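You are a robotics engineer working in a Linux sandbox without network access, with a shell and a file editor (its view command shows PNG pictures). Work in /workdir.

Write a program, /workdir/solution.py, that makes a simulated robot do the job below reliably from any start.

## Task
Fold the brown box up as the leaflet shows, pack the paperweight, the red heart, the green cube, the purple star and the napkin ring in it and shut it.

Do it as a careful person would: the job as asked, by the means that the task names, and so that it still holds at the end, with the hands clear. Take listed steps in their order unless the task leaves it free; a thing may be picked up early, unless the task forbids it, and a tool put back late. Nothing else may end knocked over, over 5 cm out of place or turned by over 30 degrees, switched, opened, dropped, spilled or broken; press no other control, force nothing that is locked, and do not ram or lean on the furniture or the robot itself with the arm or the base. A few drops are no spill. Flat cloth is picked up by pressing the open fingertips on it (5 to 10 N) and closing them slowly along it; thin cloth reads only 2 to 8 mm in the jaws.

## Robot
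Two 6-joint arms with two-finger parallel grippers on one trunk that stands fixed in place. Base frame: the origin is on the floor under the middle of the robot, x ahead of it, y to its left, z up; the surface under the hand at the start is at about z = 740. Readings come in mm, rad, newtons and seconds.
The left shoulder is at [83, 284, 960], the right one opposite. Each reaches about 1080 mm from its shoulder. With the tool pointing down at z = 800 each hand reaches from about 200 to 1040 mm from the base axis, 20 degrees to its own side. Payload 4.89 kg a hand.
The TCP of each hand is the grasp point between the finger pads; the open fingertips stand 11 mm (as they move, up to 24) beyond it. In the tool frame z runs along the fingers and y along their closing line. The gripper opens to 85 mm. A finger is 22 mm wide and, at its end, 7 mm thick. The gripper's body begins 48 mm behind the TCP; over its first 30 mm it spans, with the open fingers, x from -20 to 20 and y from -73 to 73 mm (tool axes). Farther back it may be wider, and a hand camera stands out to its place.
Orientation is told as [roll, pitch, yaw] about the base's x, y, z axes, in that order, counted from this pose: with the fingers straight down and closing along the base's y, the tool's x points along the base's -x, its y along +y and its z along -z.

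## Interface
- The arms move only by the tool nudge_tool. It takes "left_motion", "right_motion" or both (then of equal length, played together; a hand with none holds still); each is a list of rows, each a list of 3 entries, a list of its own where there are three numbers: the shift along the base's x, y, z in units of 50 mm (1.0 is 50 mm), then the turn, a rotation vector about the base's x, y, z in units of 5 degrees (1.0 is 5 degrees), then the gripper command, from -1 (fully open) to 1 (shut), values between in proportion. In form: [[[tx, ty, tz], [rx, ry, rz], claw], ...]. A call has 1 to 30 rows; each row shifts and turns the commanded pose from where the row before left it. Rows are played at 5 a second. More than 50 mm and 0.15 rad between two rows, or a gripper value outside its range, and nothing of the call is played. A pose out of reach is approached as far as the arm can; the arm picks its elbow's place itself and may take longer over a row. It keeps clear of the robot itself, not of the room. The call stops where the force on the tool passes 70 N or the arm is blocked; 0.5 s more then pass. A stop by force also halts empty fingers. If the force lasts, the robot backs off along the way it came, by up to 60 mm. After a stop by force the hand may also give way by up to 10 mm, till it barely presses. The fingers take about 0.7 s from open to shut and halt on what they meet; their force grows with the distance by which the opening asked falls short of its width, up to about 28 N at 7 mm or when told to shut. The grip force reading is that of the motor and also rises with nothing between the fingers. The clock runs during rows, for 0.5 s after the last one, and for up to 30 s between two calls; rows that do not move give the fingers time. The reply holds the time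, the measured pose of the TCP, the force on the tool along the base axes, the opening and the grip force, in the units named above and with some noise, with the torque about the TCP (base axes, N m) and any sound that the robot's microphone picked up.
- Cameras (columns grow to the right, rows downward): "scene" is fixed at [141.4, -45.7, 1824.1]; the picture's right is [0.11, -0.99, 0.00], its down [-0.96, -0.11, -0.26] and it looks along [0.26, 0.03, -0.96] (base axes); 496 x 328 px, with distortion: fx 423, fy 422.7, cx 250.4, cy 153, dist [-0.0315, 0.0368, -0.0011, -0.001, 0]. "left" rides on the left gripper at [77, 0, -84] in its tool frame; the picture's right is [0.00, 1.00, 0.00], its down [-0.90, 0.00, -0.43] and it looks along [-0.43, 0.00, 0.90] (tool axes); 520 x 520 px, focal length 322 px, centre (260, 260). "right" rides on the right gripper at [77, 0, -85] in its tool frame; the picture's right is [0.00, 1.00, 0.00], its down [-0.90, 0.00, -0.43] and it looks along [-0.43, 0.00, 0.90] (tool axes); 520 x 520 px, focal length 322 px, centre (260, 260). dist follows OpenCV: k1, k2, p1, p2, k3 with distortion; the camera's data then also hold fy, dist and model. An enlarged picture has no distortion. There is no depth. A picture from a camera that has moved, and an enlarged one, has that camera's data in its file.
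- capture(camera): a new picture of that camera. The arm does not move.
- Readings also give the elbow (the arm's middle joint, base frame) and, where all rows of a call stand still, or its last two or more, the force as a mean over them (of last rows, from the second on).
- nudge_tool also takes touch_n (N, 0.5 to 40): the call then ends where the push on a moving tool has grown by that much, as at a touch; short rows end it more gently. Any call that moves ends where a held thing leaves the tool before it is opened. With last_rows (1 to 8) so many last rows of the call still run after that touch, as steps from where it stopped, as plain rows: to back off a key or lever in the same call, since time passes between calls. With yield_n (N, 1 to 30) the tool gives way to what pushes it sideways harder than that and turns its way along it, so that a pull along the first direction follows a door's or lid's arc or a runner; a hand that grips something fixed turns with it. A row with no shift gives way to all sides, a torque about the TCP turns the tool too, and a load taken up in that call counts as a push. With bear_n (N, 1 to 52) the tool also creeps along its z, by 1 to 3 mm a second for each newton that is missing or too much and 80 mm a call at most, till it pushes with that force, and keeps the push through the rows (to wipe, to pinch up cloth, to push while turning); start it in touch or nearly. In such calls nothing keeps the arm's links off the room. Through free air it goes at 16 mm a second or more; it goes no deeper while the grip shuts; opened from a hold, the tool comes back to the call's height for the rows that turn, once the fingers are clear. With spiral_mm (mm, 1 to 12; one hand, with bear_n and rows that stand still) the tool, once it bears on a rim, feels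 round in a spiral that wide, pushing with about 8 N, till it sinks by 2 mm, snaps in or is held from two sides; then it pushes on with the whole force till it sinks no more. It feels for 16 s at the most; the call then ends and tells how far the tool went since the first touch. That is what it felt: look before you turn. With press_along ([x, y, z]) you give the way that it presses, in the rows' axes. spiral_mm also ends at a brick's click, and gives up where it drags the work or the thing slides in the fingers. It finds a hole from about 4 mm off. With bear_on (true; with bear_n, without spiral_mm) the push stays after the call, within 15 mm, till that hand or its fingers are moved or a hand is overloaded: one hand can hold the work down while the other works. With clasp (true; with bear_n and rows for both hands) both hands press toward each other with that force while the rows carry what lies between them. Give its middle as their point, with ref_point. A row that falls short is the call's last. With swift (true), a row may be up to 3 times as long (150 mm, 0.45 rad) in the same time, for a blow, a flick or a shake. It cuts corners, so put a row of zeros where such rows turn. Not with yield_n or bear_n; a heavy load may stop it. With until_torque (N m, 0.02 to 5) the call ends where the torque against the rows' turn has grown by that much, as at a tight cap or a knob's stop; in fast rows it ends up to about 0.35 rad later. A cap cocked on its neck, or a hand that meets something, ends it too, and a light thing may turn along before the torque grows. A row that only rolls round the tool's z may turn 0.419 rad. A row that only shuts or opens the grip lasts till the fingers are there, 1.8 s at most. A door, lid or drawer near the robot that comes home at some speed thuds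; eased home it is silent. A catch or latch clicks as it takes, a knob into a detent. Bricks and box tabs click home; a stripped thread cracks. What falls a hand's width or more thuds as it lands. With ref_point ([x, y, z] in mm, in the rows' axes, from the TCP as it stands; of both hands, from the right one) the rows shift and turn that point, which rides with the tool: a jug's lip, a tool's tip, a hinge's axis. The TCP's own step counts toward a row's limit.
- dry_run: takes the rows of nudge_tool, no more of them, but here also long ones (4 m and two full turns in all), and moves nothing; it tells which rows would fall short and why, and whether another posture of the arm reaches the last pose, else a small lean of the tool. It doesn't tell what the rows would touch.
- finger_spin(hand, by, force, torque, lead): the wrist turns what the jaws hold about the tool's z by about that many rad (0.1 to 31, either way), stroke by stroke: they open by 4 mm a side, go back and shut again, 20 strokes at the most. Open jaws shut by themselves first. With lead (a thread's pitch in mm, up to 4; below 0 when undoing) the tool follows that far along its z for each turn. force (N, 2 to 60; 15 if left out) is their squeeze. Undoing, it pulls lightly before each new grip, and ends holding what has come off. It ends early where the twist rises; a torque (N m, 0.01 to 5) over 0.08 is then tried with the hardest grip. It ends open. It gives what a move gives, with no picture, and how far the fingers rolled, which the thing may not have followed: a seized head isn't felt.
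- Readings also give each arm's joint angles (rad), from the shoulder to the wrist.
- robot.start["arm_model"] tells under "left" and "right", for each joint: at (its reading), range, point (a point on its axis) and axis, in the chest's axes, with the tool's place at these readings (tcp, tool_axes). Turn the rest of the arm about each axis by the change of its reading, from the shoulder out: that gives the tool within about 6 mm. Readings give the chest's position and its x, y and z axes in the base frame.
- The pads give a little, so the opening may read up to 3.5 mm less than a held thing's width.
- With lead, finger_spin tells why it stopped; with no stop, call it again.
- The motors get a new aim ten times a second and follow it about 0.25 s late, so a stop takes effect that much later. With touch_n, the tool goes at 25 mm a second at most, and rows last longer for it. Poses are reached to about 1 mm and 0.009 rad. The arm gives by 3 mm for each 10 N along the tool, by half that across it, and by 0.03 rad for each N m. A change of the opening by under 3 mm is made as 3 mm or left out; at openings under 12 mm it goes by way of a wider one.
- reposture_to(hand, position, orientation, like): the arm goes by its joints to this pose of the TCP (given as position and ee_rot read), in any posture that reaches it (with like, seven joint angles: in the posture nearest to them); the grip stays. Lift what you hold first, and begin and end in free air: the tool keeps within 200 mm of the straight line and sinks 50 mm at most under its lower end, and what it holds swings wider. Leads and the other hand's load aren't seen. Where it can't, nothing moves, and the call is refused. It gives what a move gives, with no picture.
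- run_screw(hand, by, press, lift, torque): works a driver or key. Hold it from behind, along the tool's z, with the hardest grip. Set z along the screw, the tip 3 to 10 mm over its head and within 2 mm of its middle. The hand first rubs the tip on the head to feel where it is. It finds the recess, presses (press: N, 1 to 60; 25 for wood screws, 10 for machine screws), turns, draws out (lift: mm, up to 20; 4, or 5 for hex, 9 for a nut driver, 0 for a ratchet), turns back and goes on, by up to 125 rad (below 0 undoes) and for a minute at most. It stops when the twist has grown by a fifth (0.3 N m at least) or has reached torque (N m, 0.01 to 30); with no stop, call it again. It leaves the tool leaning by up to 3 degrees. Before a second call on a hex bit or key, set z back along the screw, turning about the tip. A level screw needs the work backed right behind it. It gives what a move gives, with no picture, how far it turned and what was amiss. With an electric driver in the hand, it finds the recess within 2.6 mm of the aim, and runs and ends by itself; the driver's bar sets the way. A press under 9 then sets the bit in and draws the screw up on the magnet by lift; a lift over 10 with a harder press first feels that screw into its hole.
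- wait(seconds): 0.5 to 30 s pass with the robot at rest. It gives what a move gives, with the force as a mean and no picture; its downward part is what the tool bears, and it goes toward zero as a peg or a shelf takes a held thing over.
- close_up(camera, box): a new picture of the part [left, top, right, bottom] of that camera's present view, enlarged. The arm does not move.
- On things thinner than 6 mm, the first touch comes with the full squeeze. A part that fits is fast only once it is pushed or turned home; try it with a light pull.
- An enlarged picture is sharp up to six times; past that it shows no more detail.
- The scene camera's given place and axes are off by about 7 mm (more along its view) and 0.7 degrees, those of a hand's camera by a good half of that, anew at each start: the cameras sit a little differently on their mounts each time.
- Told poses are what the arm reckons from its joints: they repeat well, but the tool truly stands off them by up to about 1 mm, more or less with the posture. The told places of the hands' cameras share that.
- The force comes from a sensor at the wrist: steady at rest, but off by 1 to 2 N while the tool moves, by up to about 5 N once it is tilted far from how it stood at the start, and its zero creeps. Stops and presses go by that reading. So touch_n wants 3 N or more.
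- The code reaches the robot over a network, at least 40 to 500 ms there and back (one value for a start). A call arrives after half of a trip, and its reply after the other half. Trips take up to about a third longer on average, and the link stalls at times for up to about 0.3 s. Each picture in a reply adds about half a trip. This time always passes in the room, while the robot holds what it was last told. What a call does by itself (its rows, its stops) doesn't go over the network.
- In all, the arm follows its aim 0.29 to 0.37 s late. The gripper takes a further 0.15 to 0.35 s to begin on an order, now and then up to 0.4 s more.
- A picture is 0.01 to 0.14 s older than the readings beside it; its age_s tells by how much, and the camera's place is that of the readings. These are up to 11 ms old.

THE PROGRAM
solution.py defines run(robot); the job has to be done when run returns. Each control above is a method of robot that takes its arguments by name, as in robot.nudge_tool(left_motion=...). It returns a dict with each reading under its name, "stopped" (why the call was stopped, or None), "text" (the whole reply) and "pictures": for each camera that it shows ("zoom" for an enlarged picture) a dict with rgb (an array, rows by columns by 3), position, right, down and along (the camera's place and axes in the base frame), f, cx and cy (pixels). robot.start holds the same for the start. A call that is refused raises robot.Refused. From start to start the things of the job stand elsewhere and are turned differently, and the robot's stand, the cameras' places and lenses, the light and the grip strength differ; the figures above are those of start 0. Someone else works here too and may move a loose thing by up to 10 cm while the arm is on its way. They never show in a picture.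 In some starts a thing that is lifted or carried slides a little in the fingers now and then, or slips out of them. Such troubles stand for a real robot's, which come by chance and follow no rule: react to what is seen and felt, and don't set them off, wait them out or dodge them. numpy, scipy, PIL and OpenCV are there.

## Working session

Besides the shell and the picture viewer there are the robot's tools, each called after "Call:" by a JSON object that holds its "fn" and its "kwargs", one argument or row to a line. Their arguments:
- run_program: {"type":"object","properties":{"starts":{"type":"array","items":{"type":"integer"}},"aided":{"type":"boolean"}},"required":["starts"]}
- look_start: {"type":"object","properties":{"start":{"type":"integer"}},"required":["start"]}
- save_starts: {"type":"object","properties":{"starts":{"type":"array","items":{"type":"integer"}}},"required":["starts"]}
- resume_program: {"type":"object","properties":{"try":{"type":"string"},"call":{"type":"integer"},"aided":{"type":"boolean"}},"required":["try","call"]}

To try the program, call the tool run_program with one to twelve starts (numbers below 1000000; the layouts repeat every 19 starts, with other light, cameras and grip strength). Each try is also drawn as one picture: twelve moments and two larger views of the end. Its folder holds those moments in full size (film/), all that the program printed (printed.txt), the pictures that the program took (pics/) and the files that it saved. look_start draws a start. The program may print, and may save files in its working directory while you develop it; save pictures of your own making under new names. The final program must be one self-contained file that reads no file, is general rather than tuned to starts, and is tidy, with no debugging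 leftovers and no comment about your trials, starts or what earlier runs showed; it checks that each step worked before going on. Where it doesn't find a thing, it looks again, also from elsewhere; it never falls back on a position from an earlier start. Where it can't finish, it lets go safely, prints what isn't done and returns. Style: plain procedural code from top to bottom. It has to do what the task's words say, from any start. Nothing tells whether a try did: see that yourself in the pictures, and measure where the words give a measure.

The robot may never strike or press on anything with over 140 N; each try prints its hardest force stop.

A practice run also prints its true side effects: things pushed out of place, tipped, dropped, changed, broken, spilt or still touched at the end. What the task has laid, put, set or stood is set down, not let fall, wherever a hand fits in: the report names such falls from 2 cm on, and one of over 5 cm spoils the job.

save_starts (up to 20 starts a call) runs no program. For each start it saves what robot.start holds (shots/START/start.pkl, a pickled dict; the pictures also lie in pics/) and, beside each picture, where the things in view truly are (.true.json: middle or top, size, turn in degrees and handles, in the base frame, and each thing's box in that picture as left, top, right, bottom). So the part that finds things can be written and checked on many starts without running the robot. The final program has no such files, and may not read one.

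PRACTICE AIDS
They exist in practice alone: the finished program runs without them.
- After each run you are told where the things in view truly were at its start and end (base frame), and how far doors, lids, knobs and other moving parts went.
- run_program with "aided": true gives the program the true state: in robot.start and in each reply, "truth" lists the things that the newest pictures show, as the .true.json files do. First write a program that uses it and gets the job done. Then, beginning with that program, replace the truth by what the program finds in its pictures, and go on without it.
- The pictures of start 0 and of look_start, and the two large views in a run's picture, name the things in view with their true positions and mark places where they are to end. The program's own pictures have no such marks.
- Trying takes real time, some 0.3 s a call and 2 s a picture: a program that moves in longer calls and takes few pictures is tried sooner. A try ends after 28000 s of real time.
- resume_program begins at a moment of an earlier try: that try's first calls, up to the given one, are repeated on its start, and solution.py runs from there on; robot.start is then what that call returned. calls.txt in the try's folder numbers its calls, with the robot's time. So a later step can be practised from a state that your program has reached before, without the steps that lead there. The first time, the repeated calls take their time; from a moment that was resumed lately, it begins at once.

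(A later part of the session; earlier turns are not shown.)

View /workdir/view/s.png

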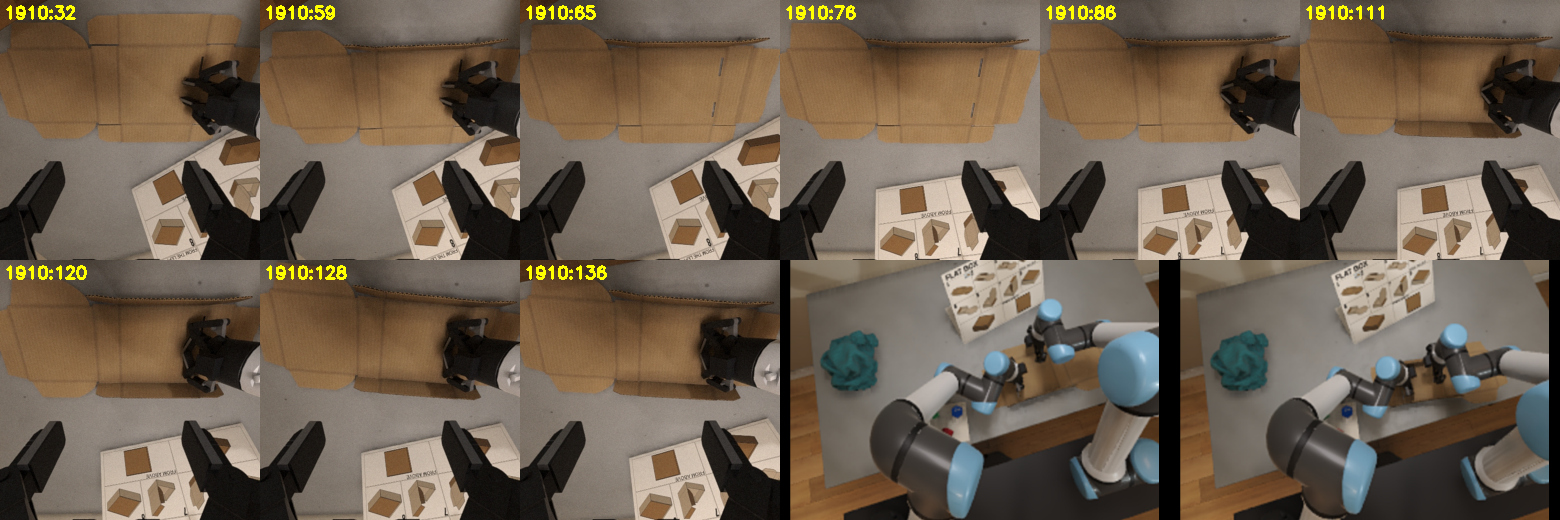

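```bash
cd /workdir && wc -l src/*.py solution.py && ls dev
```

```text
    91 src/a_head.py
   161 src/b_move.py
   185 src/c_see.py
    51 src/d_look.py
   309 src/e_fold.py
   224 src/f_pack.py
    91 src/g_shut.py
    58 src/z_run.py
  1170 solution.py
  2340 total
build.py
close_ok.py
dbg.py
e1.py
e10.py
e2.py
e3.py
e4.py
e5.py
e6.py
e7.py
e8.py
e9.py
ends.py
final_060.py
final_061.py
final_070.py
grip.py
layouts.py
lib.py
ortho.py
pp.py
sheet.py
sig.py
sights.py
vt.py
world.py
x1.py
x10.py
x11.py
x2.py
x3.py
x4.py
x5.py
x6.py
x7.py
x9.py
```

```bash
cd /workdir && cat src/a_head.py src/b_move.py src/d_look.py
```

```text
"""Folds the flat mailer box as its leaflet shows, packs the five things in it and shuts it.

Lengths are in mm and angles in degrees. The box's own frame has its origin on the table under the
middle of the box's floor, u toward the far side wall, v toward the front wall and z up.
"""
import re
from contextlib import suppress

import cv2
import numpy as np
from scipy.optimize import least_squares
from scipy.spatial.transform import Rotation

TABLE = 740.0
HALF = 1.35                                         # half the card's thickness
U, V, UP = np.eye(3)
DOWN_TOOL = np.diag([-1.0, 1.0, -1.0])
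ARM_FOOT = {'left': np.array([60.0, 420.0]), 'right': np.array([60.0, -420.0])}
OTHER = {'left': 'right', 'right': 'left'}
PARK = {'left': (420, 200, 1100), 'right': (420, -600, 1100)}
WORK_PLACE = {'x': 446, 'y': -260, 'yaw': 1}
STILL = (None, None, None, 3)

S = {}                                              # the robot, its last reply, its aims and the box


class Failed(Exception):
    """A step could not be done."""


def vec(*values):
    return np.array(values, float)


def turn(axis, angle):
    return Rotation.from_rotvec(np.radians(angle) * np.asarray(axis, float)).as_matrix()


def cos(angle):
    return np.cos(np.radians(angle))


def sin(angle):
    return np.sin(np.radians(angle))


def whole(half):
    return half + [(-u, v) for u, v in half[::-1]]


def star(corners, outer, inner):
    return [(r * cos(i * 180 / corners), r * sin(i * 180 / corners)) for i, r in enumerate([outer, inner] * corners)]


def heart():
    return whole([(0, -24.5)] + [(10 + 13.5 * cos(a), 5 + 13.5 * sin(a)) for a in range(-45, 136, 15)])


# Each thing to pack: its range of hues, its height and its outline.
THINGS = {
    'paperweight': ((204, 243), 19, star(3, 23.7, 23.7)),
    'red heart': ((335, 373), 18, heart()),
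    'green cube': ((90, 161), 28, star(2, 19, 19)),
    'purple star': ((247, 305), 18, star(5, 26.5, 13)),
    'napkin ring': ((163, 202), 22, star(12, 22, 22)),
}
# Places in the box that the gripper can get at, each with the side on which its camera then is.
SLOTS = [((0, 42), V), ((0, -54), V), ((0, -6), V), ((49, -6), -U), ((-49, -6), -U)]
SLOTS += [((u, v), V) for u in (-20, 20) for v in (42, -54)] + [((u, v), -U) for u in (-49, 49) for v in (15, -25)]

# Each panel of the flat blank: its parent, a point of its crease, the way it points, its outline.
PANELS = {
    'floor': (None, (0, -91.5), V, whole([(86.5, -91.5), (86.5, 91.5)])),
    'front': ('floor', (0, 91.5), V, whole([(87.5, 91.5), (87.5, 144.7)])),
    'top': ('front', (0, 144.7), V, whole([(85, 144.7), (84, 151.7)])),
    'inner': ('top', (0, 151.7), V, whole([(84, 151.7), (80.5, 203.5)])),
    'back': (None, (0, -91.5), -V, whole([(87.5, -91.5), (87.5, -144.7)])),
    'lid': ('back', (0, -144.7), -V, whole([(82, -144.7), (82, -317.7)])),
    'flap': ('lid', (0, -317.7), -V, whole([(76.5, -317.7), (65, -361.5)])),
}
SIDE = {1: 'far', -1: 'near'}
END = {1: 'front', -1: 'back'}
for s, side in SIDE.items():
    PANELS[f'{side} side'] = ('floor', (s * 86.5, 0), s * U, [
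        (s * u, v) for u, v in [(86.5, -88.5), (139.5, -88.5), (139.5, 88.5), (86.5, 88.5)]])
    PANELS[f'{side} wing'] = ('lid', (s * 82, 0), s * U, [
        (s * u, v) for u, v in [(82, -148), (98.5, -158), (111.5, -173), (120.3, -188), (126.5, -202),
                                (126.5, -293), (82, -310)]])
    for e, end in END.items():
        PANELS[f'{side} {end} ear'] = (f'{side} side', (0, e * 88.5), e * V, [
            (s * u, e * v) for u, v in [(89, 88.5), (138, 88.5), (138, 128), (128, 147.7), (89, 147.7)]])


# ---------------------------------------------------------------- moving the hands
# A way point is (TCP position, tool axes, opening, least number of rows); None keeps what was before.

def pose(hand):
    reply = S['reply']
    axes = Rotation.from_euler('xyz', reply[hand + '_ee_rot']).as_matrix() @ DOWN_TOOL
    return vec(*reply[hand + '_position']), axes


def rows_through(hand, way):
    """The poses and openings of the rows that take a hand through its way points."""
    p, R = S['aim'][hand]
    opening = S['opening'][hand]
    rows = []
    for q, Q, wanted, least in way:
        q, Q, wanted = p if q is None else q, R if Q is None else Q, opening if wanted is None else wanted
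        spin = Rotation.from_matrix(Q @ R.T).as_rotvec(degrees=True)
        count = int(np.ceil(max(least, np.linalg.norm(q - p) / 40, np.linalg.norm(spin) / 7.5)))
        for f in np.arange(1, count + 1) / count:
            rows.append((p + f * (q - p), turn(spin, f) @ R, opening + f * (wanted - opening)))
        p, R, opening = q, Q, wanted
    return rows


def move(left=(), right=(), carrying=False, **options):
    """Plays the hands' way points together. Returns why it stopped, or None."""
    plan = {hand: rows_through(hand, way) for hand, way in (('left', left), ('right', right)) if way}
    count = max(len(rows) for rows in plan.values())
    for rows in plan.values():
        rows += rows[-1:] * (count - len(rows))
    done = 0
    while done < count:
        motions = {}
        for hand, rows in plan.items():
            motions[hand + '_motion'] = []
            for q, Q, opening in rows[done:done + 30]:
                p, R = S['aim'][hand]
                spin = Rotation.from_matrix(Q @ R.T).as_rotvec(degrees=True)
                claw = float(np.clip(1 - opening / 42.5, -1, 1))
                motions[hand + '_motion'].append([list((q - p) / 50), list(spin / 5), claw])
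                S['aim'][hand], S['opening'][hand] = (q, Q), opening
        reply = S['reply'] = S['robot'].nudge_tool(**motions, **options)
        S['clicks'] += sum(line.count('click') for line in reply['text'].splitlines() if 'heard' in line)
        stop = reply['stopped']
        short = any(np.linalg.norm(pose(h)[0] - S['aim'][h][0]) > 36
                    or np.trace(pose(h)[1] @ S['aim'][h][1].T) < 1 + 2 * cos(8) for h in plan)
        if stop or short or 'bear_n' in options:
            S['aim'].update({hand: pose(hand) for hand in plan})
        if stop and 'left the tool' in stop and not carrying:
            row = done + int(re.search(r'row (\d+)', stop).group(1))
            done = min(max(row - 2, done), count - 1)
            for hand, rows in plan.items():
                S['opening'][hand] = rows[done][2]
                rows[done:done + 1] = (rows_through(hand, [(*rows[done], 4)]) + rows[done:done + 1] * 30)[:6]
            count += 5
        elif stop and ('as much as was asked' in stop or 'left the tool' in stop):
            return stop
        elif stop:
            raise Failed('a hand was stopped: ' + stop)
        elif short and 'bear_n' not in options:
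            raise Failed('a hand could not reach its aim')
        else:
            done += 30
    return None


def go(hand, *way, **options):
    return move(**{hand: way}, **options)


def wait(seconds):
    S['reply'] = S['robot'].wait(seconds=seconds)


def box_axes():
    return turn(UP, S['box']['yaw'])


def box_origin():
    return vec(S['box']['x'], S['box']['y'], TABLE)


def in_box_frame(points):
    return (points - box_origin()) @ box_axes()


def force(hand):
    """The force on a hand, along the box's axes."""
    return box_axes().T @ S['reply'][hand + '_ft_force']


def tool(camera_side, lean=0.0, toward=UP):
    """Tool axes with the camera on that side and the hand leaning over that way (box frame)."""
    z = -UP * cos(lean) - toward * sin(lean)
    x = camera_side - (camera_side @ z) * z
    x = x / np.linalg.norm(x)
    return box_axes() @ np.column_stack([x, np.cross(z, x), z])


def tip_offset(axes, opening, finger=None):
    """From the TCP to the point between the fingertips, or to the pad's end of the finger on that side."""
    length = np.sqrt(57.5 ** 2 - (opening / 2 - 5.7) ** 2) - 33.1
    side = 0 if finger is None else np.sign(axes[:, 1] @ box_axes() @ finger)
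    return axes @ vec(0, side * opening / 2, length)


def at(point, axes, opening, finger=None, rows=1):
    """The way point that puts the fingertips at this point of the box frame."""
    return box_origin() + box_axes() @ point - tip_offset(axes, opening, finger), axes, opening, rows


def tip(hand, finger=None):
    """Where the fingertips are, in the box frame."""
    p, axes = pose(hand)
    return in_box_frame(p + tip_offset(axes, S['opening'][hand], finger))


def shifted(hand, by, rows=1):
    """The way point that lies by this much (box frame) from the hand's present aim."""
    return S['aim'][hand][0] + box_axes() @ by, None, None, rows


def jaws(hand, opening):
    go(hand, (None, None, opening, 4), STILL)


def rise(hand, height):
    """Takes the fingertips straight up to this height over the table, unless they are higher."""
    for _ in range(2):                              # a hand that pressed ends short the first time
        missing = height - tip(hand)[2]
        if missing > 4:
            go(hand, shifted(hand, UP * min(missing, 15), 2), shifted(hand, UP * missing))
        S['aim'][hand] = pose(hand)


def travel(hand, goal, clear=100):
    """Takes a hand to a way point, passing over everything lower than clear."""
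    rise(hand, clear)
    over = vec(*goal[0][:2], max(goal[0][2], TABLE + clear + 15))
    go(hand, (over, goal[1], goal[2], 1), goal, STILL)


def park(hand, clear=100):
    travel(hand, (vec(*PARK[hand]), DOWN_TOOL, None, 1), clear)


def feel(hand, by, push=4, **options):
    """Moves slowly by this much at most, till the hand touches. Returns why it stopped, or None."""
    return go(hand, shifted(hand, by, int(np.linalg.norm(by) / 1.7) + 1), touch_n=push, **options)


def come_down(hand, goal, clear=100):
    """Like travel, but the way down is slow and ends at a touch. Tells whether the hand got there."""
    travel(hand, (vec(*goal[0][:2], TABLE + clear + 15), *goal[1:]), clear)
    return not go(hand, goal, STILL, touch_n=8)


def bear_down(hand, push):
    go(hand, STILL, bear_n=push, bear_on=True, press_along=[0, 0, -1])


def picture(hand):
    pic = dict(S['robot'].capture(camera=hand)['pictures'][hand], hand=hand)
    for key in ('position', 'right', 'down', 'along'):
        pic[key] = vec(*pic[key])
    pic['card'] = card_image(pic)
    return pic


def matches_well(box):
    return box['share'] > 0.55 and box['points'] > 70


def survey():
    """Finds the flat blank, and learns from views all round it how the cameras sit on their mounts."""
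    for x, y in ((420, -200), (480, -300), (380, -100)):
        move(left=[(vec(x, y + 400, 1216), DOWN_TOOL, 85, 1), STILL],
             right=[(vec(x, y, 1216), DOWN_TOOL, 85, 1), STILL])
        pics = [picture('left'), picture('right')]
        rough = search_box(pics, dict(S['box'], x=480, y=-100), 400, range(-60, 61, 3))
        S['box'] = fit_box(pics, rough, calibrate=True)
        if not matches_well(S['box']):
            continue
        for hand, v in (('left', 0), ('right', -60)):
            park(OTHER[hand])
            home = box_axes().T @ vec(*ARM_FOOT[hand] - box_origin()[:2], 0)
            for swing, height in ((-80, 300), (0, 170), (80, 260)):
                go(hand, at(vec(0, v, height), tool(turn(UP, swing) @ home), 85), STILL)
                pics.append(picture(hand))
        S['box'] = fit_box(pics, S['box'], calibrate=True)
        if all(matches_well(fit_box([pic], S['box'], reaches=())) for pic in pics[2:]):
            for hand in ARM_FOOT:
                S['tones'][hand] = np.median([tones_of(pic) for pic in pics[2:] if pic['hand'] == hand], axis=0)
            return
    raise Failed('the flat box was not found')


def look_at_box(hand, v=-70, height=280, loose=(), opening=85, u=0):
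    """Measures anew where the box is and how far its loose creases are folded. Returns the picture."""
    for shift, reach in ((vec(0, 0, 0), 120), (vec(40, -30, 60), 120), (vec(-30, 0, 120), 340)):
        travel(hand, at(vec(u, v, height) + shift, tool(-U), opening))
        pics = [picture(hand)]
        box = fit_box(pics, S['box'], loose)
        if box['share'] < 0.8:
            found = fit_box(pics, search_box(pics, S['box'], reach, S['box']['yaw'] + np.arange(-42, 43, 3)), loose)
            box = max(box, found, key=lambda b: b['points'])
        if matches_well(box):
            S['box'] = box
            return pics[0]
    raise Failed('the box was not recognised')
```

```bash
cd /workdir && cat src/e_fold.py src/z_run.py
```

```text
# ---------------------------------------------------------------- folding

def swung(crease, out, way, radius, angle, behind=HALF):
    """The point at this radius, that far behind a panel that has swung from out toward way."""
    along, face = out * cos(angle) + way * sin(angle), way * cos(angle) - out * sin(angle)
    return crease + radius * along - behind * face


def push_on_edge(hand, out, push):
    """Moves the finger in against a panel's edge till it pushes this hard. Returns how far it went."""
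    start, free = tip(hand, out), force(hand)
    go(hand, shifted(hand, -out * 11, 3), STILL, touch_n=28)
    for _ in range(5):
        missing = push - (force(hand) - free) @ out
        if missing < 0:
            break
        go(hand, shifted(hand, -out * np.clip((missing + 1) / 2.2, 1, 4)), STILL)
    return (start - tip(hand, out)) @ out


def hook_up(hand, crease, out, length, camera_side, give=1.5):
    """Lifts a flat panel by its edge with the pad of one open finger, till it leans on it at 60 degrees.

    A first short lift sets the crease a little, so that the finger then gets under the edge.
    give is how much the panel shortens as it bends.
    """
    axes = tool(camera_side, 3, out)
    beside = vec(*(crease + out * (length + 7))[:2], 0)
    travel(hand, at(beside + UP * 6, axes, 85, out), 80)
    free = force(hand)
    feel(hand, -UP * 10, 3)
    if tip(hand, out)[2] > 2.2:
        return False
    # The arm's give lifts a finger that pulls toward the arm's foot, and wedges one that pushes away from it.
    reach = pose(hand)[0][:2] - ARM_FOOT[hand]
    pull = (box_axes() @ out)[:2] @ reach / np.linalg.norm(reach)
    height = np.clip(tip(hand, out)[2], -0.3, 0.6) + np.interp(pull, (-0.5, 0.4), (0.3, -1.5))
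    for first, last, push in ((0, 24, 14), (7, 60, 9)) * 3:
        go(hand, at(beside + UP * height, axes, 85, out, 2))
        went = push_on_edge(hand, out, push)
        if went < 3:                                # wedged on the table
            height += 0.8
        elif went > 20:                             # slid over the edge
            height = max(height - 0.9, -2)
        start = swung(0, out, UP, length, first, 0) - UP * 1.5
        go(hand, *[shifted(hand, swung(0, out, UP, length - give * min(1, (angle - first) / 15), angle, 0) - start)
                   for angle in np.linspace(first, last, 8)[1:]], STILL)
        if first and (force(hand) - free) @ out > 1:
            return True
        go(hand, at(beside + UP * tip(hand, out)[2], axes, 85, out))
    return False


def fold_flat_panel(name, along, length, camera_side, over, need, look):
    """Folds a flat panel with the right hand, past its place so that it springs back to it."""
    _, point, out, _ = PANELS[name]
    crease = vec(*point, HALF) + along
    for _ in range(4):
        axes = tool(camera_side, 3, out)
        if S['box'][name] > 45:
            behind = swung(crease, out, UP, length - 9, S['box'][name] - 10, 12)
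            travel('right', at(behind, axes, 85, out), 80)
        elif not hook_up('right', crease, out, length, camera_side):
            look(())
            continue
        way = [at(swung(crease, out, UP, length - 9, angle), axes, 85, out) for angle in np.linspace(85, over, 8)]
        go('right', *way)
        wait(5)
        go('right', *way[::-2], at(crease + out * 35 + UP * (length - 8), axes, 85, out))
        S['box'][name] = 0.6 * over - 7
        look((name,))
        if S['box'][name] > need:
            return
    raise Failed(f'the {name} did not stay folded')


def hold_down(hand, point, stance, opening, push, look, clear=100):
    """Presses the card onto the table at this point; the other hand then looks whether it is the right spot."""
    for _ in range(3):
        park(OTHER[hand], clear)
        if come_down(hand, at(point + UP * 12, tool(*stance), opening), clear) and feel(hand, -UP * 16):
            bear_down(hand, push)
            look()
            if np.linalg.norm(tip(hand) - point) < 15:
                return
        park(hand, clear)
        look()
    raise Failed('the box could not be held down')


def hold_floor(hand):
    """Holds the box's floor down with this hand leaning away from the other one."""
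    if hand == 'left':
        hold_down('left', V * 55, (V, 25, V), 30, 40, lambda: look_at_box('right'))
    else:
        hold_down('right', -V * 40, (-V, 25, -V), 30, 35, lambda: look_at_box('left', 60))


def fold_side(s):
    for end in END.values():
        S['box'][f'{SIDE[s]} {end} ear'] = -10
    fold_flat_panel(f'{SIDE[s]} side', -35 * V, 53, -V, 155, 75, lambda loose: look_at_box('right', loose=loose))


def at_work_place(distance=25, angle=7):
    x, y, yaw = (S['box'][key] - goal for key, goal in WORK_PLACE.items())
    return np.hypot(x, y) < distance and abs(yaw) < angle


def handy_side():
    """The side of the box that has more room beside it for the right hand."""
    return -1 if S['box']['x'] >= 440 else 1


def draw_to_work_place(raised=None, loose=()):
    """Slides the box by a raised side to where both hands reach all of it, unless it is there."""
    park('left')
    for _ in range(4):
        look_at_box('right', loose=loose)
        if at_work_place():
            return
        start, s = dict(S['box']), raised or handy_side()
        if come_down('right', at(vec(s * 88, -45, 24), tool(-V), 40)):
            jaws('right', 0)
            way = []
            for f in np.linspace(0, 1, 16)[1:]:
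                S['box'].update({key: start[key] + f * (goal - start[key]) for key, goal in WORK_PLACE.items()})
                way.append(at(vec(s * 86.5, -45, 24), tool(-V), 0))
            go('right', *way, STILL)
            jaws('right', 40)
    raise Failed('the box could not be drawn within reach')


def fold_sides():
    """Leaflet step 2."""
    hold_floor('left')
    first = handy_side()
    fold_side(first)
    draw_to_work_place(first, [f'{SIDE[first]} side'])
    hold_floor('left')
    fold_side(-first)


def fold_ear(hand, s, e):
    """Swings an ear in with the shut fingers. They push low, or the side would tip and jam the ear."""
    name, out, inward = f'{SIDE[s]} {END[e]} ear', e * V, -s * U

    def peg(angle, behind=12):
        crease = vec(s * 86.5, e * 88.5, np.interp(angle, (0, 90), (11, 16)))
        return at(swung(crease, out, inward, 40, angle, behind), tool(-U, np.interp(angle, (0, 90), (45, 0)), out), 0)

    travel(hand, peg(-38), 80)
    way = [peg(angle) for angle in np.linspace(-38, 160, 15)]
    if go(hand, *way[1:], touch_n=12):
        go(hand, shifted(hand, (out - inward) * 6, 2))
        return False
    wait(5)
    go(hand, *way[:8:-1], peg(75, 16))
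    S['box'][name] = 95
    return True


def ear_stands_out(pic, s, e):
    """Whether the picture shows card where this ear would be if it were not folded in."""
    covered = [card_covered(pic, {**S['box'], f'{SIDE[s]} {END[e]} ear': angle}) for angle in (95, 10, 0, -10, -20)]
    return max(covered[1:]) > covered[0]


def fold_ear_pair(hand, e, look_from):
    out = list(SIDE)
    for _ in range(3):
        jammed = [s for s in out if not fold_ear(hand, s, e)]
        pic = look_at_box(hand, look_from, loose=['far side', 'near side'])
        out = [s for s in SIDE if s in jammed or ear_stands_out(pic, s, e)]
        if not out:
            return
    raise Failed(f'the {END[e]} ears did not fold in')


def fold_ears():
    """Leaflet step 3. Each hand folds the ears at its end while the other one holds the floor."""
    fold_ear_pair('right', -1, -70)
    draw_to_work_place()
    hold_floor('right')
    fold_ear_pair('left', 1, 60)


def raise_front_wall():
    """Leaflet step 4, with the left hand while the right one holds the floor."""
    crease, axes = vec(0, 91.5, HALF), tool(-U, 3, V)
    for _ in range(3):
        look_at_box('left', 60, 240)
        if hook_up('left', crease, V, 112, -U, give=4):
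            way = [at(swung(crease, V, UP, 95, angle), axes, 85, V) for angle in (70, 80, 90, 98)]
            go('left', *way)
            wait(4)
            go('left', *way[::-1], at(swung(crease, V, UP, 125, 50), axes, 85, V), shifted('left', vec(0, 0, 0)))
            S['box'].update(front=48, top=8, inner=2)
            look_at_box('left', 60, 240, loose=['front'])
            if S['box']['front'] > 30:
                return
    raise Failed('the front wall did not come up')


def roll_inner_wall():
    """Leaflet step 5: one finger rolls the inner wall over the ears, the other one backs the front wall."""
    crease, top = vec(0, 91.5, HALF), vec(0, 88, 54.5)
    rest = S['box']['front']
    axes = tool(-U, 25, V)
    travel('left', at(swung(crease, V, UP, 98, rest - 12, 14), axes, 85, -V), 130)
    go('left', *[at(swung(crease, V, UP, 98, angle, 8), axes, 85, -V) for angle in np.linspace(rest, 90, 5)])
    for angle, lean, opening in ((20, 25, 85), (40, 25, 85), (60, 22, 85), (80, 19, 80), (100, 17, 72), (115, 15, 65)):
        behind = 8 - 7 * min(1, angle / 90)
        go('left', at(swung(top, UP, -V, 42, angle, behind), tool(-U, lean, V), opening, -V, 3))
    for v, z, lean, opening in ((55, 30, 15, 55), (62, 27, 12, 38), (70, 25, 8, 25), (76, 25, 4, 19), (80, 25, 0, 16)):
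        go('left', at(vec(0, v, z), tool(-U, lean, V), opening, -V, 4))
    S['box'].update(front=90, top=88, inner=92)


def lock_inner_wall():
    """The right hand presses on the rolled wall while the left one pinches it, till its tabs click."""
    S['clicks'] = 0
    upright = tool(-U)
    go('left', at(vec(-40, 88, 25), upright, 16, rows=4), at(vec(-40, 88, 14), upright, 16, rows=3))
    jaws('left', 0)
    travel('right', at(vec(60, 87.5, 70), tool(-V, 35, U), 0))
    if not feel('right', -UP * 18):
        raise Failed('the top of the front wall was not felt')
    for push, nudge in ((38, 0), (42, 1.5), (46, -3), (46, 3), (30, -1.5), (50, 0)):
        bear_down('right', push)
        go('left', shifted('left', V * nudge))
        jaws('left', 0)
        jaws('left', 15)
        wait(1)
        if S['clicks'] >= 2:
            break
    bear_down('right', 46)
    wait(3)
    park('right')
    jaws('left', 40)
    S['box'].update({f'{side} side': 89 for side in SIDE.values()})
    look_at_box('left', 20, 240, loose=['front'])
    if S['box']['front'] < 80:
        raise Failed('the tabs of the inner wall did not lock')
    S['box']['front'] = 90


def on_front_wall(tilt, opening, out=0):
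    """The way point with the jaws over the front wall, when the tray is tilted about its back crease."""
    crease, R = vec(0, -91.5, HALF), turn(U, tilt)
    return at(crease + R @ (vec(0, 88, 18 + out) - crease), tool(-U, tilt, -V), opening)


def swing_tray(*tilts):
    """Takes the tray by its front wall, swings it about its back crease through these tilts and lets go."""
    tilt = S['box']['floor']
    travel('right', on_front_wall(tilt, 55, 55), 200)
    if not go('right', on_front_wall(tilt, 55), touch_n=8):
        jaws('right', 0)
    if not 5 < S['reply']['right_width'] < 14:
        jaws('right', 55)
        go('right', on_front_wall(tilt, 55, 55))
        return False
    for goal in tilts:
        count = int(abs(goal - tilt) / 4) + 2
        go('right', *[on_front_wall(between, 0) for between in np.linspace(tilt, goal, count)[1:]], STILL)
        tilt = goal
        if tilt > 80:
            wait(5)
    jaws('right', 60)
    go('right', on_front_wall(tilt, 60, 55))
    S['box']['floor'] = tilt
    return True


def fold_back_wall():
    """Leaflet step 6. The tray is swung up on its back wall, which stays on the table with the lid."""
    draw_to_work_place()
    for _ in range(3):
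        swing_tray(92, 45)
        look_at_box('right', -120, 300, loose=['floor'])
        if S['box']['floor'] > 25:
            return
    raise Failed('the back wall did not fold')


def fold_wings_and_flap():
    """Leaflet step 7."""
    def look(loose):
        look_at_box('right', -260, 260, loose, u=50)

    hold_down('left', -V * 170, (-U, 20, V), 0, 40, lambda: look(['floor']), 220)
    for side in SIDE.values():
        fold_flat_panel(f'{side} wing', -266 * V, 44.5, -V, 160, 82, look)
    fold_flat_panel('flap', 0 * V, 43.8, -U, 110, 50, look)
    park('left', 220)


def set_tray_down():
    for _ in range(3):
        look_at_box('right', -120, 300, loose=['floor'])
        tilt = S['box']['floor']
        if swing_tray(0):
            S['box']['back'] = tilt - 10
            look_at_box('right', -20, 300, loose=['back', 'lid'])
            return
    raise Failed('the tray could not be set down')


# ---------------------------------------------------------------- the job

def begin(robot):
    S.update(robot=robot, reply=robot.start, clicks=0, tones={}, places={}, packed={})
    S['aim'] = {hand: pose(hand) for hand in ARM_FOOT}
    S['opening'] = {hand: 85 for hand in ARM_FOOT}
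    S['mount'] = {hand: np.zeros(6) for hand in ARM_FOOT}
    S['box'] = dict.fromkeys([*PANELS, 'x', 'y', 'yaw'], 0.0)


def let_go(hand):
    """Sets down what a hand holds, opens it and takes it up and away."""
    S['aim'][hand] = pose(hand)
    width = S['reply'][hand + '_width']
    if S['opening'][hand] == 0 and width > 15:
        feel(hand, -UP * max(tip(hand)[2], 2))
    if S['opening'][hand] == 0 and width > 1:
        jaws(hand, min(width + 14, 85))
    with suppress(Failed):                          # near the end of its reach a hand gets less high
        go(hand, (S['aim'][hand][0] - S['aim'][hand][1][:, 2] * 60, None, None, 6))
        rise(hand, 240)
    park(hand, 60)


STEPS = [
    (survey, 'finding the flat box'),
    (fold_sides, 'folding the sides up'),
    (fold_ears, 'folding the ears in'),
    (raise_front_wall, 'folding the front wall up'),
    (roll_inner_wall, 'rolling the inner wall in'),
    (lock_inner_wall, 'locking its tabs'),
    (fold_back_wall, 'folding the back wall up'),
    (fold_wings_and_flap, 'folding the wings and the flap in'),
    (set_tray_down, 'setting the box on its floor'),
    (pack_things, 'packing the things'),
    (shut_lid, 'shutting the lid'),
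]


def run(robot):
    begin(robot)
    for number, (step, _) in enumerate(STEPS):
        try:
            step()
        except (Failed, robot.Refused) as trouble:
            print(f'Stopped, because {trouble}.')
            print('Not done: ' + ', '.join(words for _, words in STEPS[number:]) + '.')
            break
    else:
        print('The box is folded, packed and shut.')
        return
    for hand in ('right', 'left'):
        try:
            let_go(hand)
        except (Failed, robot.Refused) as trouble:
            print(f'The {hand} hand could not be drawn clear, because {trouble}.')
```

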